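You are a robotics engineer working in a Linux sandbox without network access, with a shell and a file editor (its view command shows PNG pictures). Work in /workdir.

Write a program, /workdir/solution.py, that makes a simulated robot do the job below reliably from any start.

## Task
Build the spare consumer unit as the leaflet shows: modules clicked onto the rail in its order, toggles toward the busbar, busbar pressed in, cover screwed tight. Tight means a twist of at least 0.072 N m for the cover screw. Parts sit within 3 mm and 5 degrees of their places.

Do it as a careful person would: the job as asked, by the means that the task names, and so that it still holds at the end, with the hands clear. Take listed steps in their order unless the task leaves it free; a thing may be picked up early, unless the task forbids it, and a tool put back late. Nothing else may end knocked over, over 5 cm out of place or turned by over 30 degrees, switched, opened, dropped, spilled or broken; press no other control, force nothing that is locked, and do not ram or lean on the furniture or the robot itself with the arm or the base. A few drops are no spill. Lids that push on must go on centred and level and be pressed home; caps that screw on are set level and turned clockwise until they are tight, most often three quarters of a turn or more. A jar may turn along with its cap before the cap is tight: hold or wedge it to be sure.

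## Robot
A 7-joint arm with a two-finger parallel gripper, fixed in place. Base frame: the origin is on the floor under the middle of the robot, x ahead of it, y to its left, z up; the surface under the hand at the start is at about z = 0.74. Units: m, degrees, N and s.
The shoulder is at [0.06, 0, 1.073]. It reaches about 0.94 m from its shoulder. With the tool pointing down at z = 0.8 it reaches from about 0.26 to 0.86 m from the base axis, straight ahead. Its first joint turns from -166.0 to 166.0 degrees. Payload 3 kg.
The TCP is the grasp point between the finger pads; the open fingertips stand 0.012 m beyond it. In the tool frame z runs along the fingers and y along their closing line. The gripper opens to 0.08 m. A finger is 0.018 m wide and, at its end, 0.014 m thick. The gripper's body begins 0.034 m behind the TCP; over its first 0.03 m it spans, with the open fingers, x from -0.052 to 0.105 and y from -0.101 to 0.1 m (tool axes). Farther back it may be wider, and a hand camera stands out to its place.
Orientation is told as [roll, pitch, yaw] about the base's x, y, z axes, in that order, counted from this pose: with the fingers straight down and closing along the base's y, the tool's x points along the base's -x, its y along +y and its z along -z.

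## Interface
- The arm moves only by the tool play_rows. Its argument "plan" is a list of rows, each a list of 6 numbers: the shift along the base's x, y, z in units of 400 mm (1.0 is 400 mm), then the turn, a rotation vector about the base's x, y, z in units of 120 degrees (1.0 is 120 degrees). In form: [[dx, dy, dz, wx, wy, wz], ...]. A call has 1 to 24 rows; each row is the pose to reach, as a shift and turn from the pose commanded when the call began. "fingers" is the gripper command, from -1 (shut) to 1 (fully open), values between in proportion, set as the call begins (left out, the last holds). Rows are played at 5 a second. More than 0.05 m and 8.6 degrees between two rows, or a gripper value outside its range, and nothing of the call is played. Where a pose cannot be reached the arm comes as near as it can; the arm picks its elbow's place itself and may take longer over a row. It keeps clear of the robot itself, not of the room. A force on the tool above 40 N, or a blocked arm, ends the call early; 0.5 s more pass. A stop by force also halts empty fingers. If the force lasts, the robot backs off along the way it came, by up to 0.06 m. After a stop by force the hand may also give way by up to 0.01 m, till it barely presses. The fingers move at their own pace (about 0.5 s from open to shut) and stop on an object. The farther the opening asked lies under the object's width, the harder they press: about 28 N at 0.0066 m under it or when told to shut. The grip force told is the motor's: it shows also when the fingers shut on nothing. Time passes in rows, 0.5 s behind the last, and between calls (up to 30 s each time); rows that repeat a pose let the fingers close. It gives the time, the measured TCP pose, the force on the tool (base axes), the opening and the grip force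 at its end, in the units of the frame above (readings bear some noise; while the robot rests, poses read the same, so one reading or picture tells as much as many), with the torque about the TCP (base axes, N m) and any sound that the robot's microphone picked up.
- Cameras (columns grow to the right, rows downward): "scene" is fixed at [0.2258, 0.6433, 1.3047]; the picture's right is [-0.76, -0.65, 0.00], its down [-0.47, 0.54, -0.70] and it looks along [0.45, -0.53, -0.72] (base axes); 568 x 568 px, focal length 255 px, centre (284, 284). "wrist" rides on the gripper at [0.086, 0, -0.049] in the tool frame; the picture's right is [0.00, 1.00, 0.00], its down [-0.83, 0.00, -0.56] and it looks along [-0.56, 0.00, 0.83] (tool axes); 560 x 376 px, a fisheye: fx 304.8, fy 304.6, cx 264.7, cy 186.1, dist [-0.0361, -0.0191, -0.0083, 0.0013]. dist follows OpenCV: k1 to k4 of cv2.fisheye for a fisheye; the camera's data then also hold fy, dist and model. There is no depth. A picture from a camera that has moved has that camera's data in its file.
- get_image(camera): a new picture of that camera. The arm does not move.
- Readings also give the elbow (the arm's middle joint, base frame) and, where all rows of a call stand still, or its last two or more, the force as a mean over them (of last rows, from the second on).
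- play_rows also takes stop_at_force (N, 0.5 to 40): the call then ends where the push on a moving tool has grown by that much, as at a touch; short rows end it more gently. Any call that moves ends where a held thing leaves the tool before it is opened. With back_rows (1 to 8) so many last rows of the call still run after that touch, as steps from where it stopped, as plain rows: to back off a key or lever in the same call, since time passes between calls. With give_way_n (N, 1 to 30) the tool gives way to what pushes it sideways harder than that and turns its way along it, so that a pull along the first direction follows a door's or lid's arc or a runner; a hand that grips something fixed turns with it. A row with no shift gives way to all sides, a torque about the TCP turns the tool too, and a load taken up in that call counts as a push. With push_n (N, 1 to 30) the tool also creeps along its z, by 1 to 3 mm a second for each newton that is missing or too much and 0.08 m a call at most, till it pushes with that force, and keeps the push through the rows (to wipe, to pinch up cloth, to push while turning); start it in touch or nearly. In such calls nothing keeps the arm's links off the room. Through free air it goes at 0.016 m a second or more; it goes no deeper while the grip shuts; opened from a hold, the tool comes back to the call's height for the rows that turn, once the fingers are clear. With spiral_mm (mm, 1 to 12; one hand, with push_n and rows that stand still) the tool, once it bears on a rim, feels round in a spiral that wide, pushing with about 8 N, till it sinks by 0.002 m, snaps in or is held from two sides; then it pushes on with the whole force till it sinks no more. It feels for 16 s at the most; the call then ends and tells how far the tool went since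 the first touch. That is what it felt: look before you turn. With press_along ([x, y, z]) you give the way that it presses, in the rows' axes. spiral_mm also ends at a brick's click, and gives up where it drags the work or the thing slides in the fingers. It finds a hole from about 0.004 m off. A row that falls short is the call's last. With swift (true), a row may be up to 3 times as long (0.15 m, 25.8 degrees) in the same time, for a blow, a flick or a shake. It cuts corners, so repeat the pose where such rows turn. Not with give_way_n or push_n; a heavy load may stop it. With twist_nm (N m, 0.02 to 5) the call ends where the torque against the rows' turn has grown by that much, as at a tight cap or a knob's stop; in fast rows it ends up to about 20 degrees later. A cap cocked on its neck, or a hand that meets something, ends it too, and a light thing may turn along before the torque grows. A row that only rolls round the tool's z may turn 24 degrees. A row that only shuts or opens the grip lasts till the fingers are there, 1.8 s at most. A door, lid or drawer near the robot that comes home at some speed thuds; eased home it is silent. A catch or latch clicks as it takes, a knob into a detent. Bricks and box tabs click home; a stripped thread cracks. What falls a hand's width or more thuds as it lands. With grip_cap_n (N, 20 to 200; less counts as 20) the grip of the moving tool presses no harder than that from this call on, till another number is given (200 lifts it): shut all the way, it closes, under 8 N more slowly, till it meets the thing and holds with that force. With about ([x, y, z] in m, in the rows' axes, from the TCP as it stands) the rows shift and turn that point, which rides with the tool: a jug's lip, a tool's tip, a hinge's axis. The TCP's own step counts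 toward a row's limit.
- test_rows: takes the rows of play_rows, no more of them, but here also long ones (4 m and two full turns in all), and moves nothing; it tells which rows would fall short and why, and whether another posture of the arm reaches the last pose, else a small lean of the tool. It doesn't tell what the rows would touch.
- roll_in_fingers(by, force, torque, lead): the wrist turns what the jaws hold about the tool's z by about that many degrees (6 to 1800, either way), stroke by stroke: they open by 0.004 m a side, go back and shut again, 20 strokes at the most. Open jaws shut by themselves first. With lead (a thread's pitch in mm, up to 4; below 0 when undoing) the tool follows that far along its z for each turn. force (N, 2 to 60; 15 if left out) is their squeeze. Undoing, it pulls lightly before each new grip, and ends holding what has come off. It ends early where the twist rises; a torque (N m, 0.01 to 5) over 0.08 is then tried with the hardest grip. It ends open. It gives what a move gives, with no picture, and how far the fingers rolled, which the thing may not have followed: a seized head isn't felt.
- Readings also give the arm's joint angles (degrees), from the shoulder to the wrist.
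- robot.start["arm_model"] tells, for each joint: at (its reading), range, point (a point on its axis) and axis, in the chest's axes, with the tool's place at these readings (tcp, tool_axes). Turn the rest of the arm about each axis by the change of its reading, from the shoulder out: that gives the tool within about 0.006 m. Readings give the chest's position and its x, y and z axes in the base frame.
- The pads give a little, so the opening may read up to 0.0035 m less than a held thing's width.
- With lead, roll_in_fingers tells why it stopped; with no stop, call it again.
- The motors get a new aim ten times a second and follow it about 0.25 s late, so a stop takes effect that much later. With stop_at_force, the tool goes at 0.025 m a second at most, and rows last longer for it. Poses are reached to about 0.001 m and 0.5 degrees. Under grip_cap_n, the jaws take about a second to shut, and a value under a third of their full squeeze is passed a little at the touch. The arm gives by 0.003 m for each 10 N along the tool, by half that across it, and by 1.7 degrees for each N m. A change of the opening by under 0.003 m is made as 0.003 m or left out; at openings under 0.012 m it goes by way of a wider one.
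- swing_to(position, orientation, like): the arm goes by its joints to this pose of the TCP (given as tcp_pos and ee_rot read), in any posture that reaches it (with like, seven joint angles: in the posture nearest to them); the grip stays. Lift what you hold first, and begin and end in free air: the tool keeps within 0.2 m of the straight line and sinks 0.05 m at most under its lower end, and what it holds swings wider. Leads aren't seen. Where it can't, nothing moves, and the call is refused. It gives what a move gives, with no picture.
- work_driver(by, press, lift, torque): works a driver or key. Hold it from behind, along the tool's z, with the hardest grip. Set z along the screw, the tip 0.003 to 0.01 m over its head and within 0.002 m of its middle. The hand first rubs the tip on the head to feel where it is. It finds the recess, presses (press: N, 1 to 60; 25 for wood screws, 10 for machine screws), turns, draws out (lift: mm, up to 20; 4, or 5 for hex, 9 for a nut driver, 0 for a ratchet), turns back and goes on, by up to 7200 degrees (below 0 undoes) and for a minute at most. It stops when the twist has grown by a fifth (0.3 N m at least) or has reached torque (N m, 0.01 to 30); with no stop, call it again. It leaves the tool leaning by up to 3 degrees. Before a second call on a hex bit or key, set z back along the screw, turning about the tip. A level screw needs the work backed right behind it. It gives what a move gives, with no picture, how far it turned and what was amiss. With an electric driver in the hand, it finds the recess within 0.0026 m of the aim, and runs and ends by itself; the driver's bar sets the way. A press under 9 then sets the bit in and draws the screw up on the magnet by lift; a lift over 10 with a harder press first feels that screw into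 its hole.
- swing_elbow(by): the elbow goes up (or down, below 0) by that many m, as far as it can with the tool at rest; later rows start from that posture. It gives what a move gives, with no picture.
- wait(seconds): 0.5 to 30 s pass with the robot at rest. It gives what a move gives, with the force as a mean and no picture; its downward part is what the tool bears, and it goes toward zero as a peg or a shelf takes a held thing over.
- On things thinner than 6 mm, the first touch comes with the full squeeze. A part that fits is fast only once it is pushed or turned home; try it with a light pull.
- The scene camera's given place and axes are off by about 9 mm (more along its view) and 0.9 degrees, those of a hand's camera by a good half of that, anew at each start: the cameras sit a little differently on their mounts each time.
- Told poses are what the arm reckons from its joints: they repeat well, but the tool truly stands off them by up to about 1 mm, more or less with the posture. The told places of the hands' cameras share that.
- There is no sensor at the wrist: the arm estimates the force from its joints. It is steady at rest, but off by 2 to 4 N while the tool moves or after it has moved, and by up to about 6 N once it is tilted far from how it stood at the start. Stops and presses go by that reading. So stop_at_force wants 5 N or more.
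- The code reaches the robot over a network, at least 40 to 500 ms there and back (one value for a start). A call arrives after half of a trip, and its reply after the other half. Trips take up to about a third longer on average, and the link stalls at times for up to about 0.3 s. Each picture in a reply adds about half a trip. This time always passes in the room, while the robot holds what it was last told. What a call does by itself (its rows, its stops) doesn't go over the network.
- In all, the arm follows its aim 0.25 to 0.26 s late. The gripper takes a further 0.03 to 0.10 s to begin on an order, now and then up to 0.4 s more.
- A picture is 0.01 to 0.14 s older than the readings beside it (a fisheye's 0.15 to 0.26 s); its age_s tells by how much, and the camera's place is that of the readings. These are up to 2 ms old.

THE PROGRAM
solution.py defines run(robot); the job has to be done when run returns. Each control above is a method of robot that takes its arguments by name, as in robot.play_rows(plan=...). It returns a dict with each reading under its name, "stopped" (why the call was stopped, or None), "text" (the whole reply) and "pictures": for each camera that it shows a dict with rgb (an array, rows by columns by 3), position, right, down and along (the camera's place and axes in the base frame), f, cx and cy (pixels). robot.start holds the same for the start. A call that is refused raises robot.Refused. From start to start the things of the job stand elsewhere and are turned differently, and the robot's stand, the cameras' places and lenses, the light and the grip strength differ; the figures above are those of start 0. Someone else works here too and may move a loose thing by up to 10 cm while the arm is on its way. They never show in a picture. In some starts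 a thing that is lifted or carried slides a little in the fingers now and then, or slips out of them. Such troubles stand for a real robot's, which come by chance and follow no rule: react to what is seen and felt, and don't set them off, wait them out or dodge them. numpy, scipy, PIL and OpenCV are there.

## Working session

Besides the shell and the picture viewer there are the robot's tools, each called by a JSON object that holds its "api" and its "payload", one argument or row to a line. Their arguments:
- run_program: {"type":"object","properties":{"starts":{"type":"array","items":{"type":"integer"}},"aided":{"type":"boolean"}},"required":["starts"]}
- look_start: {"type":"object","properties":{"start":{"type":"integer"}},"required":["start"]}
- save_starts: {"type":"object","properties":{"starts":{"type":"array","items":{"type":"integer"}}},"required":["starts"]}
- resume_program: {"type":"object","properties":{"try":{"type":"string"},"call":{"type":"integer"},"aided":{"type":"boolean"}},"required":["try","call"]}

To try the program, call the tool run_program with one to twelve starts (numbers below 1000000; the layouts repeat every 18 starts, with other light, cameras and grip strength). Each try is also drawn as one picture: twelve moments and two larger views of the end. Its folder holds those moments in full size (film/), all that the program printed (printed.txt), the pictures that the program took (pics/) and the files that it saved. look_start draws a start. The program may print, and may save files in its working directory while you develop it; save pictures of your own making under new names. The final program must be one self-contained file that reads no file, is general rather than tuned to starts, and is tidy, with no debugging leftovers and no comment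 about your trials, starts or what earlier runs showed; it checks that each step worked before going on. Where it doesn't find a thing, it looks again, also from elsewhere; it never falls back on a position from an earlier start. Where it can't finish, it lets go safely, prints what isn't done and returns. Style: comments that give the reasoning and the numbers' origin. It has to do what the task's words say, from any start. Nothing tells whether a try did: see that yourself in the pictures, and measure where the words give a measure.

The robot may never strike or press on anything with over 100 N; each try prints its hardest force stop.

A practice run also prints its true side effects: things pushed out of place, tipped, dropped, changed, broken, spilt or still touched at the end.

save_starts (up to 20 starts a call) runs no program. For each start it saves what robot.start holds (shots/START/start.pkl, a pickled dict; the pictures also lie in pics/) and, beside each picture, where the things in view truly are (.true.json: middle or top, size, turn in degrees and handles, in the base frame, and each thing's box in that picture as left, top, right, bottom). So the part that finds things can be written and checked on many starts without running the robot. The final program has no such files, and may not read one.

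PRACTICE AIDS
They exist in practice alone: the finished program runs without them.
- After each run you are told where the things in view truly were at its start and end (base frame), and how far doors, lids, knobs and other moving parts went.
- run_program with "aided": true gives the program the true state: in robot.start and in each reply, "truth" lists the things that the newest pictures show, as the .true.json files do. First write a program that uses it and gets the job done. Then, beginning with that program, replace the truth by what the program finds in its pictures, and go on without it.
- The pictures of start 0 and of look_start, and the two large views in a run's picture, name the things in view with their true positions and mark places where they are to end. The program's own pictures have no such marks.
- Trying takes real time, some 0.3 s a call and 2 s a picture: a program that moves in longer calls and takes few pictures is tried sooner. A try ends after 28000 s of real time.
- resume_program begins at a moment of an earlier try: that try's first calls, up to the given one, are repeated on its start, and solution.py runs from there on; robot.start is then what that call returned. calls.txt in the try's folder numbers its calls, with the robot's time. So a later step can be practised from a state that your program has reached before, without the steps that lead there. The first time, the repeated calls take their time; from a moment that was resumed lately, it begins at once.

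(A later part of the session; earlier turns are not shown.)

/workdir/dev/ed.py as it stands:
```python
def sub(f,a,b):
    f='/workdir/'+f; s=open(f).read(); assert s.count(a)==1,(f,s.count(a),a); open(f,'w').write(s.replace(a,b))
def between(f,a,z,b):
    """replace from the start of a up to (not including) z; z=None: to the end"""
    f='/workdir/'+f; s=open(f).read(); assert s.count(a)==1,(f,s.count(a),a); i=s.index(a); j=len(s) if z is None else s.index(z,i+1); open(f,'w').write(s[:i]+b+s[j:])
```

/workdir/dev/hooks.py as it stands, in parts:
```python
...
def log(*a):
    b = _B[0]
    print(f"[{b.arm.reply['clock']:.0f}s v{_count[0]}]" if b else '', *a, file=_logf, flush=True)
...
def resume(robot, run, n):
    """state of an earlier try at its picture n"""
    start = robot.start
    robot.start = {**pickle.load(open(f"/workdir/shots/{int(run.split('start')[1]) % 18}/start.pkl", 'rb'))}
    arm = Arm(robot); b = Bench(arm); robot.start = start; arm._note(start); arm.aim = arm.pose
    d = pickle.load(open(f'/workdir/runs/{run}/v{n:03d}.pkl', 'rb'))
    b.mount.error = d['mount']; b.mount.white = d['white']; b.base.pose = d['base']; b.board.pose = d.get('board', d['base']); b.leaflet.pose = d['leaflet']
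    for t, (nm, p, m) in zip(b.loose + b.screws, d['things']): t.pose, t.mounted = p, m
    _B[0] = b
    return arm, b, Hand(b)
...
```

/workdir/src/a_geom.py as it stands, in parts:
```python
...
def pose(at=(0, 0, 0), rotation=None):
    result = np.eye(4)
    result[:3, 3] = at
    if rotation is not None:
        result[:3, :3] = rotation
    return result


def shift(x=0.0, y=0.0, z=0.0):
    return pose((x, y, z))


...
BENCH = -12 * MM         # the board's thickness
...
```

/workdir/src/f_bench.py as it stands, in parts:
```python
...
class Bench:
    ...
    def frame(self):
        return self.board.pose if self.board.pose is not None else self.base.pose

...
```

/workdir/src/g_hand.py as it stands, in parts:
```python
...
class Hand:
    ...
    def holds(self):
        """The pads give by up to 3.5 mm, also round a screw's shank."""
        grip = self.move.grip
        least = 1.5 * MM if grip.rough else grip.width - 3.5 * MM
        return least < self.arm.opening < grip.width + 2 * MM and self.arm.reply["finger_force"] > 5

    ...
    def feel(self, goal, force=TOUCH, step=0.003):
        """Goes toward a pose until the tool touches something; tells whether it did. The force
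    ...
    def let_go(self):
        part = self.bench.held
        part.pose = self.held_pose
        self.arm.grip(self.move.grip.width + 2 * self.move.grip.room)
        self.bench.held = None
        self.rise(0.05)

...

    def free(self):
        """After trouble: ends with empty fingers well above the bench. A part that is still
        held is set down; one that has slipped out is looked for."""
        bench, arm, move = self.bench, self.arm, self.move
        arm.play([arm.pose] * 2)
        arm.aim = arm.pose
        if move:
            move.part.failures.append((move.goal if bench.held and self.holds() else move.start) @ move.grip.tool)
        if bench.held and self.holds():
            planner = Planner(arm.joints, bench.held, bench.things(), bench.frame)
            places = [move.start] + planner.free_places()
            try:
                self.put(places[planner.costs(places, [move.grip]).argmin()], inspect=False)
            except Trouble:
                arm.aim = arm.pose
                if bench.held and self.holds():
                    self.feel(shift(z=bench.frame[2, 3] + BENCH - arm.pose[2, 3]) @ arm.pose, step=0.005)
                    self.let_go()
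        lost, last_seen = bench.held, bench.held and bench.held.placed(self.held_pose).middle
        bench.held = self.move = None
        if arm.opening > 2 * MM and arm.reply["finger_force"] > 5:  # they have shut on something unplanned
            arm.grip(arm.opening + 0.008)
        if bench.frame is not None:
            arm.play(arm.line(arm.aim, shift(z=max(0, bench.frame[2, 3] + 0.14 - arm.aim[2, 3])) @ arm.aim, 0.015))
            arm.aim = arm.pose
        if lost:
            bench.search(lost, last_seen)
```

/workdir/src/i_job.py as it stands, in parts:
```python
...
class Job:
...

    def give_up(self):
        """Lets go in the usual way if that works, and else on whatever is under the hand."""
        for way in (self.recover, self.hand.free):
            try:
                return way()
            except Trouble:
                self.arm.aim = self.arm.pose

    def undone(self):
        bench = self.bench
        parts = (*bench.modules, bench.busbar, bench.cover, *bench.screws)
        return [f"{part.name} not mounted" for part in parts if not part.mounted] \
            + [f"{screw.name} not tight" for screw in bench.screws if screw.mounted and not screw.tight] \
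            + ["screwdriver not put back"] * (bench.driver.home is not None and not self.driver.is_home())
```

{"api": "run_program", "payload": {
  "starts": [38,44,47,53,55,57,60]
}}

```text
start 38: the program crashed; ended at 150 s after 99 calls; force stops 0; side effects: cu screw0 is still touched; picture: runs/035_start38/film.png
truly, at the start (base frame, m): front cover middle [0.563, 0.297, 0.778], turned -45.0 degrees; main switch middle [0.179, 0.688, 0.79], turned -45.0 degrees; safety switch middle [0.129, 0.738, 0.79], turned -45.0 degrees; forty amp breaker middle [0.062, 0.621, 0.79], turned -45.0 degrees; thirty-two amp breaker middle [0.228, 0.639, 0.79], turned -45.0 degrees; sixteen amp breaker middle [-0.001, 0.684, 0.79], turned -45.0 degrees; sixteen amp breaker middle [0.133, 0.55, 0.79], turned -45.0 degrees; six amp breaker middle [0.098, 0.585, 0.79], turned -45.0 degrees; six amp breaker middle [0.087, 0.78, 0.79], turned -45.0 degrees; blank module middle [0.03, 0.653, 0.786], turned -45.0 degrees; busbar middle [0.013, 0.546, 0.753], turned -45.0 degrees; cover screw middle [0.448, 0.164, 0.755], turned -158.0 degrees; consumer unit base middle [0.352, 0.494, 0.787], turned -45.0 degrees; consumer unit board middle [0.317, 0.458, 0.754], turned -45.0 degrees; consumer unit leaflet middle [0.528, 0.643, 0.873], turned -47.0 degrees; cross screwdriver middle [0.479, 0.204, 0.767], turned -45.0 degrees
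truly, at the end (base frame, m): front cover middle [0.563, 0.297, 0.778], turned -45.0 degrees; main switch middle [0.179, 0.688, 0.79], turned -45.0 degrees; safety switch middle [0.129, 0.738, 0.79], turned -45.0 degrees; forty amp breaker middle [0.062, 0.621, 0.79], turned -45.0 degrees; thirty-two amp breaker middle [0.228, 0.639, 0.79], turned -45.0 degrees; sixteen amp breaker middle [-0.001, 0.684, 0.79], turned -45.0 degrees; sixteen amp breaker middle [0.133, 0.55, 0.79], turned -45.0 degrees; six amp breaker middle [0.098, 0.585, 0.79], turned -45.0 degrees; six amp breaker middle [0.087, 0.78, 0.79], turned -45.0 degrees; blank module middle [0.03, 0.653, 0.786], turned -45.0 degrees; busbar middle [0.013, 0.546, 0.753], turned -45.0 degrees; cover screw middle [0.598, -0.022, 0.775], turned 14.0 degrees; cross screwdriver middle [0.479, 0.204, 0.767], turned -45.0 degrees
truly, parts that move: bench leaf turns from 0 (shut) to 90 (open) degrees: -0 at the start, -0 to -0 on the way, -0 at the end
clock 141 cpu 45 heard {'snap': 0, 'pop': 0}
Gave up: <lambda>() got an unexpected keyword argument 'spare'.
Traceback (most recent call last):
  File "solution.py", line 2557, in run
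    job.build()
    ~~~~~~~~~^^
  File "solution.py", line 2673, in _b
    try: _build(j)
         ~~~~~~^^^
  File "solution.py", line 2521, in build
    self.attempt(self.rescue, screw, bench.modules)
    ~~~~~~~~~~~~^^^^^^^^^^^^^^^^^^^^^^^^^^^^^^^^^^^
  File "solution.py", line 2328, in attempt
    return step(*arguments)
  File "solution.py", line 2597, in g
    try: r = f(*a, **k)
             ~^^^^^^^^^
  File "solution.py", line 2363, in rescue
    hand.fetch(screw, park=True)
    ~~~~~~~~~~^^^^^^^^^^^^^^^^^^
  File "solution.py", line 1942, in fetch
    self.put(move.goal)
    ~~~~~~~~^^^^^^^^^^^
  File "solution.py", line 2070, in put
    self.bench.travel(shift(z=0.03) @ self.tool_for(where), spare=0.02 * self.move.grip.rough)
    ~~~~~~~~~~~~~~~~~^^^^^^^^^^^^^^^^^^^^^^^^^^^^^^^^^^^^^^^^^^^^^^^^^^^^^^^^^^^^^^^^^^^^^^^^^
  File "solution.py", line 2600, in g
    after(r, *a, **k); return r
    ~~~~~^^^^^^^^^^^^
TypeError: <lambda>() got an unexpected keyword argument 'spare'

During handling of the above exception, another exception occurred:

Traceback (most recent call last):
  File "solution.py", line 2560, in run
    job.give_up()
    ~~~~~~~~~~~^^
  File "solution.py", line 2542, in give_up
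    return way()
  File "solution.py", line 2597, in g
    try: r = f(*a, **k)
             ~^^^^^^^^^
  File "solution.py", line 2341, in recover
    hand.free()
    ~~~~~~~~~^^
  File "solution.py", line 2597, in g
    try: r = f(*a, **k)
             ~^^^^^^^^^
  File "solution.py", line 2090, in free
    self.put(places[planner.costs(places, [move.grip]).argmin()], inspect=False)
    ~~~~~~~~^^^^^^^^^^^^^^^^^^^^^^^^^^^^^^^^^^^^^^^^^^^^^^^^^^^^^^^^^^^^^^^^^^^^
  File "solution.py", line 2070, in put
    self.bench.travel(shift(z=0.03) @ self.tool_for(where), spare=0.02 * self.move.grip.rough)
    ~~~~~~~~~~~~~~~~~^^^^^^^^^^^^^^^^^^^^^^^^^^^^^^^^^^^^^^^^^^^^^^^^^^^^^^^^^^^^^^^^^^^^^^^^^
  File "solution.py", line 2600, in g
    after(r, *a, **k); return r
    ~~~~~^^^^^^^^^^^^
TypeError: <lambda>() got an unexpected keyword argument 'spare'

start 44: the program crashed; ended at 146 s after 91 calls; force stops 0; side effects: cu main is still touched; picture: runs/035_start44/film.png
truly, at the start (base frame, m): front cover middle [0.563, 0.368, 0.778], turned -45.0 degrees; main switch middle [0.164, 0.731, 0.77], turned -19.0 degrees; safety switch middle [0.15, 0.849, 0.77], turned 121.0 degrees; forty amp breaker middle [0.062, 0.692, 0.79], turned -45.0 degrees; thirty-two amp breaker middle [0.229, 0.709, 0.79], turned -45.0 degrees; sixteen amp breaker middle [-0.001, 0.755, 0.79], turned -45.0 degrees; sixteen amp breaker middle [0.133, 0.621, 0.79], turned -45.0 degrees; six amp breaker middle [0.098, 0.656, 0.79], turned -45.0 degrees; six amp breaker middle [0.087, 0.851, 0.79], turned -45.0 degrees; blank module middle [0.031, 0.723, 0.786], turned -45.0 degrees; busbar middle [0.171, 0.451, 0.753], turned 118.0 degrees; cover screw middle [0.344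, 0.379, 0.755], turned -121.0 degrees; cross screwdriver middle [0.479, 0.274, 0.767], turned -45.0 degrees
truly, at the end (base frame, m): front cover middle [0.563, 0.368, 0.778], turned -45.0 degrees; main switch middle [0.599, 0.047, 0.789], turned -88.0 degrees; safety switch middle [0.15, 0.849, 0.77], turned 125.0 degrees; forty amp breaker middle [0.062, 0.692, 0.79], turned -45.0 degrees; thirty-two amp breaker middle [0.229, 0.709, 0.79], turned -45.0 degrees; sixteen amp breaker middle [-0.001, 0.755, 0.79], turned -45.0 degrees; sixteen amp breaker middle [0.133, 0.621, 0.79], turned -45.0 degrees; six amp breaker middle [0.098, 0.656, 0.79], turned -45.0 degrees; six amp breaker middle [0.087, 0.851, 0.79], turned -45.0 degrees; blank module middle [0.031, 0.723, 0.786], turned -45.0 degrees; busbar middle [0.171, 0.451, 0.753], turned 118.0 degrees; cross screwdriver middle [0.479, 0.274, 0.767], turned -45.0 degrees
clock 141 cpu 52 heard {'snap': 0, 'pop': 0}
Gave up: <lambda>() got an unexpected keyword argument 'spare'.
Traceback (most recent call last):
  File "solution.py", line 2557, in run
    job.build()
    ~~~~~~~~~^^
  File "solution.py", line 2673, in _b
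    try: _build(j)
         ~~~~~~^^^
  File "solution.py", line 2525, in build
    self.attempt(self.mount_module, loose[0])
    ~~~~~~~~~~~~^^^^^^^^^^^^^^^^^^^^^^^^^^^^^
  File "solution.py", line 2328, in attempt
    return step(*arguments)
  File "solution.py", line 2597, in g
    try: r = f(*a, **k)
             ~^^^^^^^^^
  File "solution.py", line 2367, in mount_module
    hand.fetch(module)
    ~~~~~~~~~~^^^^^^^^
  File "solution.py", line 1942, in fetch
    self.put(move.goal)
    ~~~~~~~~^^^^^^^^^^^
  File "solution.py", line 2070, in put
    self.bench.travel(shift(z=0.03) @ self.tool_for(where), spare=0.02 * self.move.grip.rough)
    ~~~~~~~~~~~~~~~~~^^^^^^^^^^^^^^^^^^^^^^^^^^^^^^^^^^^^^^^^^^^^^^^^^^^^^^^^^^^^^^^^^^^^^^^^^
  File "solution.py", line 2600, in g
    after(r, *a, **k); return r
    ~~~~~^^^^^^^^^^^^
TypeError: <lambda>() got an unexpected keyword argument 'spare'

During handling of the above exception, another exception occurred:

Traceback (most recent call last):
  File "solution.py", line 2560, in run
    job.give_up()
    ~~~~~~~~~~~^^
  File "solution.py", line 2542, in give_up
    return way()
  File "solution.py", line 2597, in g
    try: r = f(*a, **k)
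             ~^^^^^^^^^
  File "solution.py", line 2341, in recover
    hand.free()
    ~~~~~~~~~^^
  File "solution.py", line 2597, in g
    try: r = f(*a, **k)
             ~^^^^^^^^^
  File "solution.py", line 2090, in free
    self.put(places[planner.costs(places, [move.grip]).argmin()], inspect=False)
    ~~~~~~~~^^^^^^^^^^^^^^^^^^^^^^^^^^^^^^^^^^^^^^^^^^^^^^^^^^^^^^^^^^^^^^^^^^^^
  File "solution.py", line 2070, in put
    self.bench.travel(shift(z=0.03) @ self.tool_for(where), spare=0.02 * self.move.grip.rough)
    ~~~~~~~~~~~~~~~~~^^^^^^^^^^^^^^^^^^^^^^^^^^^^^^^^^^^^^^^^^^^^^^^^^^^^^^^^^^^^^^^^^^^^^^^^^
  File "solution.py", line 2600, in g
    after(r, *a, **k); return r
    ~~~~~^^^^^^^^^^^^
TypeError: <lambda>() got an unexpected keyword argument 'spare'

start 47: the program crashed; ended at 243 s after 129 calls; force stops 0; side effects: cu screw1 is still touched; picture: runs/035_start47/film.png
truly, at the start (base frame, m): front cover middle [0.598, 0.332, 0.778], turned -45.0 degrees; main switch middle [0.262, 0.763, 0.77], turned 51.0 degrees; safety switch middle [0.171, 0.727, 0.77], turned 51.0 degrees; forty amp breaker middle [0.098, 0.656, 0.79], turned -45.0 degrees; thirty-two amp breaker middle [0.264, 0.674, 0.79], turned -45.0 degrees; sixteen amp breaker middle [0.034, 0.72, 0.79], turned -45.0 degrees; sixteen amp breaker middle [0.168, 0.585, 0.79], turned -45.0 degrees; six amp breaker middle [0.133, 0.621, 0.79], turned -45.0 degrees; six amp breaker middle [0.123, 0.815, 0.79], turned -45.0 degrees; blank module middle [0.066, 0.688, 0.786], turned -45.0 degrees; busbar middle [0.314, 0.309, 0.754], turned -14.0 degrees; cover screw middle [0.236, 0.433, 0.755], turned 168.0 degrees; consumer unit board middle [0.352, 0.493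, 0.754], turned -45.0 degrees; consumer unit base middle [0.388, 0.529, 0.787], turned -45.0 degrees; cross screwdriver middle [0.515, 0.239, 0.767], turned -45.0 degrees
truly, at the end (base frame, m): front cover middle [0.598, 0.332, 0.778], turned -45.0 degrees; main switch middle [0.262, 0.763, 0.77], turned 51.0 degrees; safety switch middle [0.171, 0.727, 0.77], turned 51.0 degrees; forty amp breaker middle [0.098, 0.656, 0.79], turned -45.0 degrees; thirty-two amp breaker middle [0.264, 0.674, 0.79], turned -45.0 degrees; sixteen amp breaker middle [0.034, 0.72, 0.79], turned -45.0 degrees; sixteen amp breaker middle [0.168, 0.585, 0.79], turned -45.0 degrees; six amp breaker middle [0.133, 0.621, 0.79], turned -45.0 degrees; six amp breaker middle [0.123, 0.815, 0.79], turned -45.0 degrees; blank module middle [0.066, 0.688, 0.786], turned -45.0 degrees; busbar middle [0.314, 0.309, 0.754], turned -14.0 degrees; cover screw middle [0.453, 0.176, 0.783], turned 171.0 degrees; cross screwdriver middle [0.515, 0.239, 0.767], turned -45.0 degrees; plain yellow tile middle [0.442, 0.187, 0.557], turned 46.0 degrees; plain blue tile middle [0.499, 0.131, 0.557], turned 44.0 degrees; cream and green tile middle [0.385, 0.244, 0.557], turned -135.0 degrees
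clock 238 cpu 56 heard {'snap': 0, 'pop': 0}
Gave up: <lambda>() got an unexpected keyword argument 'spare'.
Traceback (most recent call last):
  File "solution.py", line 2557, in run
    job.build()
    ~~~~~~~~~^^
  File "solution.py", line 2673, in _b
    try: _build(j)
         ~~~~~~^^^
  File "solution.py", line 2521, in build
    self.attempt(self.rescue, screw, bench.modules)
    ~~~~~~~~~~~~^^^^^^^^^^^^^^^^^^^^^^^^^^^^^^^^^^^
  File "solution.py", line 2328, in attempt
    return step(*arguments)
  File "solution.py", line 2597, in g
    try: r = f(*a, **k)
             ~^^^^^^^^^
  File "solution.py", line 2363, in rescue
    hand.fetch(screw, park=True)
    ~~~~~~~~~~^^^^^^^^^^^^^^^^^^
  File "solution.py", line 1942, in fetch
    self.put(move.goal)
    ~~~~~~~~^^^^^^^^^^^
  File "solution.py", line 2070, in put
    self.bench.travel(shift(z=0.03) @ self.tool_for(where), spare=0.02 * self.move.grip.rough)
    ~~~~~~~~~~~~~~~~~^^^^^^^^^^^^^^^^^^^^^^^^^^^^^^^^^^^^^^^^^^^^^^^^^^^^^^^^^^^^^^^^^^^^^^^^^
  File "solution.py", line 2600, in g
    after(r, *a, **k); return r
    ~~~~~^^^^^^^^^^^^
TypeError: <lambda>() got an unexpected keyword argument 'spare'

During handling of the above exception, another exception occurred:

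Traceback (most recent call last):
  File "solution.py", line 2560, in run
    job.give_up()
    ~~~~~~~~~~~^^
  File "solution.py", line 2542, in give_up
    return way()
  File "solution.py", line 2597, in g
    try: r = f(*a, **k)
             ~^^^^^^^^^
  File "solution.py", line 2341, in recover
    hand.free()
    ~~~~~~~~~^^
  File "solution.py", line 2597, in g
    try: r = f(*a, **k)
             ~^^^^^^^^^
  File "solution.py", line 2090, in free
    self.put(places[planner.costs(places, [move.grip]).argmin()], inspect=False)
    ~~~~~~~~^^^^^^^^^^^^^^^^^^^^^^^^^^^^^^^^^^^^^^^^^^^^^^^^^^^^^^^^^^^^^^^^^^^^
  File "solution.py", line 2070, in put
    self.bench.travel(shift(z=0.03) @ self.tool_for(where), spare=0.02 * self.move.grip.rough)
    ~~~~~~~~~~~~~~~~~^^^^^^^^^^^^^^^^^^^^^^^^^^^^^^^^^^^^^^^^^^^^^^^^^^^^^^^^^^^^^^^^^^^^^^^^^
  File "solution.py", line 2600, in g
    after(r, *a, **k); return r
    ~~~~~^^^^^^^^^^^^
TypeError: <lambda>() got an unexpected keyword argument 'spare'

start 53: the program crashed; ended at 175 s after 100 calls; force stops 0; side effects: cu screw0 is still touched; picture: runs/035_start53/film.png
truly, at the start (base frame, m): front cover middle [0.775, 0.297, 0.778], turned -45.0 degrees; main switch middle [0.391, 0.688, 0.79], turned -45.0 degrees; safety switch middle [0.383, 0.769, 0.77], turned 78.0 degrees; forty amp breaker middle [0.274, 0.621, 0.79], turned -45.0 degrees; thirty-two amp breaker middle [0.441, 0.639, 0.79], turned -45.0 degrees; sixteen amp breaker middle [0.211, 0.684, 0.79], turned -45.0 degrees; sixteen amp breaker middle [0.345, 0.55, 0.79], turned -45.0 degrees; six amp breaker middle [0.31, 0.585, 0.79], turned -45.0 degrees; six amp breaker middle [0.299, 0.78, 0.79], turned -45.0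 degrees; blank module middle [0.243, 0.653, 0.786], turned -45.0 degrees; busbar middle [0.358, 0.435, 0.756], turned 144.0 degrees; cover screw middle [0.545, 0.379, 0.756], turned 135.0 degrees; consumer unit board middle [0.529, 0.458, 0.754], turned -45.0 degrees; consumer unit base middle [0.564, 0.494, 0.787], turned -45.0 degrees; cross screwdriver middle [0.692, 0.204, 0.767], turned -45.0 degrees
truly, at the end (base frame, m): front cover middle [0.775, 0.297, 0.778], turned -45.0 degrees; main switch middle [0.391, 0.688, 0.79], turned -45.0 degrees; safety switch middle [0.383, 0.769, 0.77], turned 78.0 degrees; forty amp breaker middle [0.274, 0.621, 0.79], turned -45.0 degrees; thirty-two amp breaker middle [0.441, 0.639, 0.79], turned -45.0 degrees; sixteen amp breaker middle [0.211, 0.684, 0.79], turned -45.0 degrees; sixteen amp breaker middle [0.345, 0.55, 0.79], turned -45.0 degrees; six amp breaker middle [0.31, 0.585, 0.79], turned -45.0 degrees; six amp breaker middle [0.299, 0.78, 0.79], turned -45.0 degrees; blank module middle [0.243, 0.653, 0.786], turned -45.0 degrees; busbar middle [0.358, 0.435, 0.756], turned 144.0 degrees; cover screw middle [0.063, 0.729, 0.774], turned 8.0 degrees
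clock 165 cpu 45 heard {'snap': 0, 'pop': 0}
Gave up: <lambda>() got an unexpected keyword argument 'spare'.
Traceback (most recent call last):
  File "solution.py", line 2557, in run
    job.build()
    ~~~~~~~~~^^
  File "solution.py", line 2673, in _b
    try: _build(j)
         ~~~~~~^^^
  File "solution.py", line 2521, in build
    self.attempt(self.rescue, screw, bench.modules)
    ~~~~~~~~~~~~^^^^^^^^^^^^^^^^^^^^^^^^^^^^^^^^^^^
  File "solution.py", line 2328, in attempt
    return step(*arguments)
  File "solution.py", line 2597, in g
    try: r = f(*a, **k)
             ~^^^^^^^^^
  File "solution.py", line 2363, in rescue
    hand.fetch(screw, park=True)
    ~~~~~~~~~~^^^^^^^^^^^^^^^^^^
  File "solution.py", line 1942, in fetch
    self.put(move.goal)
    ~~~~~~~~^^^^^^^^^^^
  File "solution.py", line 2070, in put
    self.bench.travel(shift(z=0.03) @ self.tool_for(where), spare=0.02 * self.move.grip.rough)
    ~~~~~~~~~~~~~~~~~^^^^^^^^^^^^^^^^^^^^^^^^^^^^^^^^^^^^^^^^^^^^^^^^^^^^^^^^^^^^^^^^^^^^^^^^^
  File "solution.py", line 2600, in g
    after(r, *a, **k); return r
    ~~~~~^^^^^^^^^^^^
TypeError: <lambda>() got an unexpected keyword argument 'spare'

During handling of the above exception, another exception occurred:

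Traceback (most recent call last):
  File "solution.py", line 2560, in run
    job.give_up()
    ~~~~~~~~~~~^^
  File "solution.py", line 2542, in give_up
    return way()
  File "solution.py", line 2597, in g
    try: r = f(*a, **k)
             ~^^^^^^^^^
  File "solution.py", line 2341, in recover
    hand.free()
    ~~~~~~~~~^^
  File "solution.py", line 2597, in g
    try: r = f(*a, **k)
             ~^^^^^^^^^
  File "solution.py", line 2090, in free
    self.put(places[planner.costs(places, [move.grip]).argmin()], inspect=False)
    ~~~~~~~~^^^^^^^^^^^^^^^^^^^^^^^^^^^^^^^^^^^^^^^^^^^^^^^^^^^^^^^^^^^^^^^^^^^^
  File "solution.py", line 2070, in put
    self.bench.travel(shift(z=0.03) @ self.tool_for(where), spare=0.02 * self.move.grip.rough)
    ~~~~~~~~~~~~~~~~~^^^^^^^^^^^^^^^^^^^^^^^^^^^^^^^^^^^^^^^^^^^^^^^^^^^^^^^^^^^^^^^^^^^^^^^^^
  File "solution.py", line 2600, in g
    after(r, *a, **k); return r
    ~~~~~^^^^^^^^^^^^
TypeError: <lambda>() got an unexpected keyword argument 'spare'

start 55: the program crashed; ended at 482 s after 323 calls; force stops 0; side effects: cu mcb5 is still touched; picture: runs/035_start55/film.png
truly, at the start (base frame, m): front cover middle [0.563, 0.368, 0.778], turned -45.0 degrees; main switch middle [0.179, 0.759, 0.79], turned -45.0 degrees; safety switch middle [0.13, 0.808, 0.79], turned -45.0 degrees; forty amp breaker middle [0.062, 0.692, 0.79], turned -45.0 degrees; thirty-two amp breaker middle [0.229, 0.709, 0.79], turned -45.0 degrees; sixteen amp breaker middle [-0.001, 0.755, 0.79], turned -45.0 degrees; sixteen amp breaker middle [0.133, 0.621, 0.79], turned -45.0 degrees; six amp breaker middle [0.098, 0.656, 0.79], turned -45.0 degrees; six amp breaker middle [0.087, 0.851, 0.79], turned -45.0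 degrees; blank module middle [0.239, 0.807, 0.761], turned 48.0 degrees; busbar middle [0.315, 0.393, 0.756], turned 17.0 degrees; cover screw middle [0.17, 0.557, 0.756], turned -129.0 degrees; consumer unit board middle [0.317, 0.529, 0.754], turned -45.0 degrees; consumer unit base middle [0.352, 0.564, 0.787], turned -45.0 degrees
truly, at the end (base frame, m): front cover middle [0.563, 0.368, 0.778], turned -45.0 degrees; main switch middle [0.41, 0.507, 0.797], turned -45.0 degrees; safety switch middle [0.384, 0.533, 0.797], turned -45.0 degrees; forty amp breaker middle [0.365, 0.552, 0.797], turned -45.0 degrees; thirty-two amp breaker middle [0.352, 0.564, 0.797], turned -45.0 degrees; sixteen amp breaker middle [0.327, 0.59, 0.797], turned -45.0 degrees; sixteen amp breaker middle [0.34, 0.577, 0.797], turned -45.0 degrees; six amp breaker middle [0.314, 0.603, 0.797], turned -45.0 degrees; six amp breaker middle [0.599, 0.047, 0.808], turned -45.0 degrees; blank module middle [0.239, 0.807, 0.761], turned 47.0 degrees; busbar middle [0.315, 0.394, 0.756], turned 17.0 degrees; cross screwdriver middle [0.48, 0.274, 0.767], turned -45.0 degrees
truly, parts that move: bench leaf turns from 0 (shut) to 90 (open) degrees: -0 at the start, -0 to -0 on the way, -0 at the end
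clock 470 cpu 50 heard {'snap': 7, 'pop': 0}
Gave up: <lambda>() got an unexpected keyword argument 'spare'.
Traceback (most recent call last):
  File "solution.py", line 2557, in run
    job.build()
    ~~~~~~~~~^^
  File "solution.py", line 2673, in _b
    try: _build(j)
         ~~~~~~^^^
  File "solution.py", line 2525, in build
    self.attempt(self.mount_module, loose[0])
    ~~~~~~~~~~~~^^^^^^^^^^^^^^^^^^^^^^^^^^^^^
  File "solution.py", line 2328, in attempt
    return step(*arguments)
  File "solution.py", line 2597, in g
    try: r = f(*a, **k)
             ~^^^^^^^^^
  File "solution.py", line 2367, in mount_module
    hand.fetch(module)
    ~~~~~~~~~~^^^^^^^^
  File "solution.py", line 1942, in fetch
    self.put(move.goal)
    ~~~~~~~~^^^^^^^^^^^
  File "solution.py", line 2070, in put
    self.bench.travel(shift(z=0.03) @ self.tool_for(where), spare=0.02 * self.move.grip.rough)
    ~~~~~~~~~~~~~~~~~^^^^^^^^^^^^^^^^^^^^^^^^^^^^^^^^^^^^^^^^^^^^^^^^^^^^^^^^^^^^^^^^^^^^^^^^^
  File "solution.py", line 2600, in g
    after(r, *a, **k); return r
    ~~~~~^^^^^^^^^^^^
TypeError: <lambda>() got an unexpected keyword argument 'spare'

During handling of the above exception, another exception occurred:

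Traceback (most recent call last):
  File "solution.py", line 2560, in run
    job.give_up()
    ~~~~~~~~~~~^^
  File "solution.py", line 2542, in give_up
    return way()
  File "solution.py", line 2597, in g
    try: r = f(*a, **k)
             ~^^^^^^^^^
  File "solution.py", line 2341, in recover
    hand.free()
    ~~~~~~~~~^^
  File "solution.py", line 2597, in g
    try: r = f(*a, **k)
             ~^^^^^^^^^
  File "solution.py", line 2090, in free
    self.put(places[planner.costs(places, [move.grip]).argmin()], inspect=False)
    ~~~~~~~~^^^^^^^^^^^^^^^^^^^^^^^^^^^^^^^^^^^^^^^^^^^^^^^^^^^^^^^^^^^^^^^^^^^^
  File "solution.py", line 2070, in put
    self.bench.travel(shift(z=0.03) @ self.tool_for(where), spare=0.02 * self.move.grip.rough)
    ~~~~~~~~~~~~~~~~~^^^^^^^^^^^^^^^^^^^^^^^^^^^^^^^^^^^^^^^^^^^^^^^^^^^^^^^^^^^^^^^^^^^^^^^^^
  File "solution.py", line 2600, in g
    after(r, *a, **k); return r
    ~~~~~^^^^^^^^^^^^
TypeError: <lambda>() got an unexpected keyword argument 'spare'

start 57: the program crashed; ended at 195 s after 103 calls; force stops 0; side effects: cu screw0 is still touched; picture: runs/035_start57/film.png
truly, at the start (base frame, m): front cover middle [0.674, -0.136, 0.778], turned 167.0 degrees; main switch middle [0.687, 0.458, 0.77], turned -6.0 degrees; safety switch middle [0.613, 0.53, 0.79], turned -90.0 degrees; forty amp breaker middle [0.483, 0.495, 0.79], turned -90.0 degrees; thirty-two amp breaker middle [0.613, 0.39, 0.79], turned -90.0 degrees; sixteen amp breaker middle [0.483, 0.585, 0.79], turned -90.0 degrees; sixteen amp breaker middle [0.483, 0.395, 0.79], turned -90.0 degrees; six amp breaker middle [0.483, 0.445, 0.79], turned -90.0 degrees; six amp breaker middle [0.613, 0.59, 0.79], turned -90.0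 degrees; blank module middle [0.407, 0.516, 0.761], turned 144.0 degrees; busbar middle [0.435, 0.29, 0.756], turned 66.0 degrees; cover screw middle [0.483, 0.143, 0.756], turned 19.0 degrees; cover screw middle [0.435, -0.127, 0.756], turned 139.0 degrees
truly, at the end (base frame, m): front cover middle [0.674, -0.136, 0.778], turned 167.0 degrees; main switch middle [0.687, 0.458, 0.77], turned -5.0 degrees; safety switch middle [0.613, 0.53, 0.79], turned -90.0 degrees; forty amp breaker middle [0.483, 0.495, 0.79], turned -90.0 degrees; thirty-two amp breaker middle [0.613, 0.39, 0.79], turned -90.0 degrees; sixteen amp breaker middle [0.483, 0.585, 0.79], turned -90.0 degrees; sixteen amp breaker middle [0.483, 0.395, 0.79], turned -90.0 degrees; six amp breaker middle [0.483, 0.445, 0.79], turned -90.0 degrees; six amp breaker middle [0.613, 0.59, 0.79], turned -90.0 degrees; blank module middle [0.407, 0.516, 0.761], turned 145.0 degrees; busbar middle [0.435, 0.29, 0.756], turned 66.0 degrees; cover screw middle [0.405, -0.34, 0.774], turned 126.0 degrees; cover screw middle [0.435, -0.128, 0.755], turned -167.0 degrees; cross screwdriver middle [0.483, -0.095, 0.767], turned -90.0 degrees; plain blue tile middle [0.395, -0.16, 0.557], turned -1.0 degrees; plain yellow tile middle [0.395, -0.08, 0.557], turned 1.0 degrees
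clock 190 cpu 46 heard {'snap': 0, 'pop': 0}
Gave up: <lambda>() got an unexpected keyword argument 'spare'.
Traceback (most recent call last):
  File "solution.py", line 2557, in run
    job.build()
    ~~~~~~~~~^^
  File "solution.py", line 2673, in _b
    try: _build(j)
         ~~~~~~^^^
  File "solution.py", line 2521, in build
    self.attempt(self.rescue, screw, bench.modules)
    ~~~~~~~~~~~~^^^^^^^^^^^^^^^^^^^^^^^^^^^^^^^^^^^
  File "solution.py", line 2328, in attempt
    return step(*arguments)
  File "solution.py", line 2597, in g
    try: r = f(*a, **k)
             ~^^^^^^^^^
  File "solution.py", line 2363, in rescue
    hand.fetch(screw, park=True)
    ~~~~~~~~~~^^^^^^^^^^^^^^^^^^
  File "solution.py", line 1942, in fetch
    self.put(move.goal)
    ~~~~~~~~^^^^^^^^^^^
  File "solution.py", line 2070, in put
    self.bench.travel(shift(z=0.03) @ self.tool_for(where), spare=0.02 * self.move.grip.rough)
    ~~~~~~~~~~~~~~~~~^^^^^^^^^^^^^^^^^^^^^^^^^^^^^^^^^^^^^^^^^^^^^^^^^^^^^^^^^^^^^^^^^^^^^^^^^
  File "solution.py", line 2600, in g
    after(r, *a, **k); return r
    ~~~~~^^^^^^^^^^^^
TypeError: <lambda>() got an unexpected keyword argument 'spare'

During handling of the above exception, another exception occurred:

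Traceback (most recent call last):
  File "solution.py", line 2560, in run
    job.give_up()
    ~~~~~~~~~~~^^
  File "solution.py", line 2542, in give_up
    return way()
  File "solution.py", line 2597, in g
    try: r = f(*a, **k)
             ~^^^^^^^^^
  File "solution.py", line 2341, in recover
    hand.free()
    ~~~~~~~~~^^
  File "solution.py", line 2597, in g
    try: r = f(*a, **k)
             ~^^^^^^^^^
  File "solution.py", line 2090, in free
    self.put(places[planner.costs(places, [move.grip]).argmin()], inspect=False)
    ~~~~~~~~^^^^^^^^^^^^^^^^^^^^^^^^^^^^^^^^^^^^^^^^^^^^^^^^^^^^^^^^^^^^^^^^^^^^
  File "solution.py", line 2070, in put
    self.bench.travel(shift(z=0.03) @ self.tool_for(where), spare=0.02 * self.move.grip.rough)
    ~~~~~~~~~~~~~~~~~^^^^^^^^^^^^^^^^^^^^^^^^^^^^^^^^^^^^^^^^^^^^^^^^^^^^^^^^^^^^^^^^^^^^^^^^^
  File "solution.py", line 2600, in g
    after(r, *a, **k); return r
    ~~~~~^^^^^^^^^^^^
TypeError: <lambda>() got an unexpected keyword argument 'spare'

start 60: the program crashed; ended at 688 s after 441 calls; force stops 0; side effects: cu busbar is still touched; picture: runs/035_start60/film.png
truly, at the start (base frame, m): front cover middle [0.374, -0.561, 0.778], turned -54.0 degrees; main switch middle [0.759, -0.108, 0.79], turned -135.0 degrees; safety switch middle [0.808, -0.058, 0.79], turned -135.0 degrees; forty amp breaker middle [0.692, 0.009, 0.79], turned -135.0 degrees; thirty-two amp breaker middle [0.709, -0.157, 0.79], turned -135.0 degrees; sixteen amp breaker middle [0.755, 0.072, 0.79], turned -135.0 degrees; sixteen amp breaker middle [0.621, -0.062, 0.79], turned -135.0 degrees; six amp breaker middle [0.656, -0.027, 0.79], turned -135.0 degrees; six amp breaker middle [0.851, -0.016, 0.79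], turned -135.0 degrees; blank module middle [0.723, 0.041, 0.786], turned -135.0 degrees; busbar middle [0.543, -0.138, 0.756], turned 66.0 degrees; cover screw middle [0.501, -0.493, 0.749], turned -29.0 degrees; cover screw middle [0.235, -0.355, 0.755], turned 174.0 degrees; consumer unit board middle [0.529, -0.246, 0.754], turned -135.0 degrees; consumer unit base middle [0.564, -0.281, 0.787], turned -135.0 degrees; cross screwdriver middle [0.275, -0.409, 0.767], turned -135.0 degrees
truly, at the end (base frame, m): front cover middle [0.375, -0.561, 0.778], turned -54.0 degrees; main switch middle [0.508, -0.338, 0.797], turned -135.0 degrees; safety switch middle [0.533, -0.313, 0.797], turned -135.0 degrees; forty amp breaker middle [0.553, -0.294, 0.797], turned -135.0 degrees; thirty-two amp breaker middle [0.565, -0.281, 0.797], turned -135.0 degrees; sixteen amp breaker middle [0.591, -0.256, 0.797], turned -135.0 degrees; sixteen amp breaker middle [0.578, -0.268, 0.797], turned -135.0 degrees; six amp breaker middle [0.603, -0.243, 0.796], turned -135.0 degrees; six amp breaker middle [0.616, -0.231, 0.796], turned -135.0 degrees; blank module middle [0.629, -0.217, 0.793], turned -135.0 degrees; busbar middle [0.112, -0.536, 0.775], turned -165.0 degrees; cross screwdriver middle [0.275, -0.409, 0.767], turned -135.0 degrees
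truly, parts that move: bench leaf turns from 0 (shut) to 90 (open) degrees: -0 at the start, -0 to -0 on the way, -0 at the end
clock 676 cpu 57 heard {'snap': 9, 'pop': 0}
Gave up: <lambda>() got an unexpected keyword argument 'spare'.
Traceback (most recent call last):
  File "solution.py", line 2557, in run
    job.build()
    ~~~~~~~~~^^
  File "solution.py", line 2673, in _b
    try: _build(j)
         ~~~~~~^^^
  File "solution.py", line 2529, in build
    self.attempt(self.mount_busbar)
    ~~~~~~~~~~~~^^^^^^^^^^^^^^^^^^^
  File "solution.py", line 2328, in attempt
    return step(*arguments)
  File "solution.py", line 2597, in g
    try: r = f(*a, **k)
             ~^^^^^^^^^
  File "solution.py", line 2411, in mount_busbar
    hand.fetch(busbar)
    ~~~~~~~~~~^^^^^^^^
  File "solution.py", line 1942, in fetch
    self.put(move.goal)
    ~~~~~~~~^^^^^^^^^^^
  File "solution.py", line 2070, in put
    self.bench.travel(shift(z=0.03) @ self.tool_for(where), spare=0.02 * self.move.grip.rough)
    ~~~~~~~~~~~~~~~~~^^^^^^^^^^^^^^^^^^^^^^^^^^^^^^^^^^^^^^^^^^^^^^^^^^^^^^^^^^^^^^^^^^^^^^^^^
  File "solution.py", line 2600, in g
    after(r, *a, **k); return r
    ~~~~~^^^^^^^^^^^^
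TypeError: <lambda>() got an unexpected keyword argument 'spare'

During handling of the above exception, another exception occurred:

Traceback (most recent call last):
  File "solution.py", line 2560, in run
    job.give_up()
    ~~~~~~~~~~~^^
  File "solution.py", line 2542, in give_up
    return way()
  File "solution.py", line 2597, in g
    try: r = f(*a, **k)
             ~^^^^^^^^^
  File "solution.py", line 2341, in recover
    hand.free()
    ~~~~~~~~~^^
  File "solution.py", line 2597, in g
    try: r = f(*a, **k)
             ~^^^^^^^^^
  File "solution.py", line 2090, in free
    self.put(places[planner.costs(places, [move.grip]).argmin()], inspect=False)
    ~~~~~~~~^^^^^^^^^^^^^^^^^^^^^^^^^^^^^^^^^^^^^^^^^^^^^^^^^^^^^^^^^^^^^^^^^^^^
  File "solution.py", line 2070, in put
    self.bench.travel(shift(z=0.03) @ self.tool_for(where), spare=0.02 * self.move.grip.rough)
    ~~~~~~~~~~~~~~~~~^^^^^^^^^^^^^^^^^^^^^^^^^^^^^^^^^^^^^^^^^^^^^^^^^^^^^^^^^^^^^^^^^^^^^^^^^
  File "solution.py", line 2600, in g
    after(r, *a, **k); return r
    ~~~~~^^^^^^^^^^^^
TypeError: <lambda>() got an unexpected keyword argument 'spare'
```

```bash
cd /workdir; cat > /tmp/e9.py <<'EOF'
from ed import *
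sub('dev/hooks.py',"        after(r, *a, **k); return r","""        try: after(r, *a, **{n: v for n, v in k.items() if n != 'spare'})
        except Exception as e: log('HOOK', name, repr(e))
        return r""")
between('src/i_job.py',"    def give_up(self):","    def undone",'''    def give_up(self):
        """Lets go in the usual way if that works, and else on whatever is under the hand."""
        for way in (self.recover, self.hand.free, self.hand.set_down_here):
            with contextlib.suppress(Exception):
                return way()
            self.arm.aim = self.arm.pose

''')
f='src/g_hand.py'
sub(f,'''                arm.aim = arm.pose
                if bench.held and self.holds():
                    self.feel(shift(z=bench.frame[2, 3] + BENCH - arm.pose[2, 3]) @ arm.pose, step=0.005)
                    self.let_go()
''','''                self.set_down_here()
''')
sub(f,'''    def free(self):
''','''    def set_down_here(self):
        arm = self.arm
        arm.aim = arm.pose
        if self.bench.held and self.holds():
            self.feel(shift(z=self.bench.frame[2, 3] + BENCH - arm.pose[2, 3]) @ arm.pose, step=0.005)
            self.let_go()

    def free(self):
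''')
EOF
PYTHONPATH=dev python3 /tmp/e9.py; ./build.sh dev/hooks.py; for s in 38 47 53 57; do W=200 ./lg 035_start$s 120 260 "sighting|  measure|test|screw [0-9]|File|\^|~" | grep -E "move|take|lowered|feel" | tail -5; done
```

```text
[127s v27]   feel False (108.7,-70.6,8.9) y-1 p-4 F [ 2.1 -2.1  0.4]
[131s v27]   feel True (109.0,-70.4,2.6) y-0 p-4 F [ 0.5 -1.   2.7]
[134s v27]   lowered (103.6,-71.3,-8.9) yaw27.9 (108.7,-70.6,3.0) y-1 p-4
[136s v27] take True w 0.0168
[209s v35] move screw (-203.4,-295.5,-2.4) up[0.0, 0.76, -0.65] yaw-142.2 (-209.4,-295.5,0.8) y0 p-0 -> (-190.0,-480.0,-1.4) up[0.56, 0.82, -0.13] yaw167.7 (-191.0,-478.3,5.1) y-60 p45 w19 cost 6.4 
[223s v36]   feel False (-209.4,-295.4,5.9) y0 p-0 F [2. 0. 0.]
[227s v36]   feel True (-209.1,-295.5,0.1) y0 p0 F [ 1.  -0.5  0.2]
[231s v36]   lowered (-203.4,-295.5,-2.6) up[0.0, 0.76, -0.65] yaw-142.2 (-209.8,-295.9,1.3) y0 p-0
[234s v36] take True w 0.0079
[137s v26] move screw (-94.9,-67.0,3.7) yaw-0.2 (-92.7,-67.0,15.1) y0 p-20 -> (-160.0,-320.0,5.6) up[-0.34, 0.93, 0.15] yaw149.7 (-165.2,-317.0,15.6) y150 p0 w19 cost 5.5 
[148s v27]   feel False (-92.3,-66.7,20.0) y-0 p-20 F [ 0.  -1.8  1.4]
[152s v27]   feel True (-92.9,-67.0,14.1) y0 p-20 F [-0.4 -1.4  0.6]
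[155s v27]   lowered (-94.9,-67.0,3.2) yaw-0.2 (-92.3,-67.7,14.0) y0 p-20
[158s v27] take True w 0.0168
[158s v28] move screw (-115.1,-56.8,3.7) yaw-70.6 (-118.4,-57.4,13.1) y-170 p2 -> (-160.0,-380.0,6.0) up[-0.01, 0.98, 0.19] yaw159.4 (-158.5,-377.4,15.5) y60 p0 w19 cost 4.5 
[172s v29]   feel False (-118.1,-57.7,17.9) y-170 p2 F [-0.7  0.6 -0.8]
[176s v29]   feel True (-119.0,-57.1,12.1) y-170 p2 F [-0.1 -0.5  0. ]
[180s v29]   lowered (-115.1,-56.8,3.3) yaw-70.6 (-117.9,-58.2,13.5) y-170 p2
[183s v29] take True w 0.0078
```

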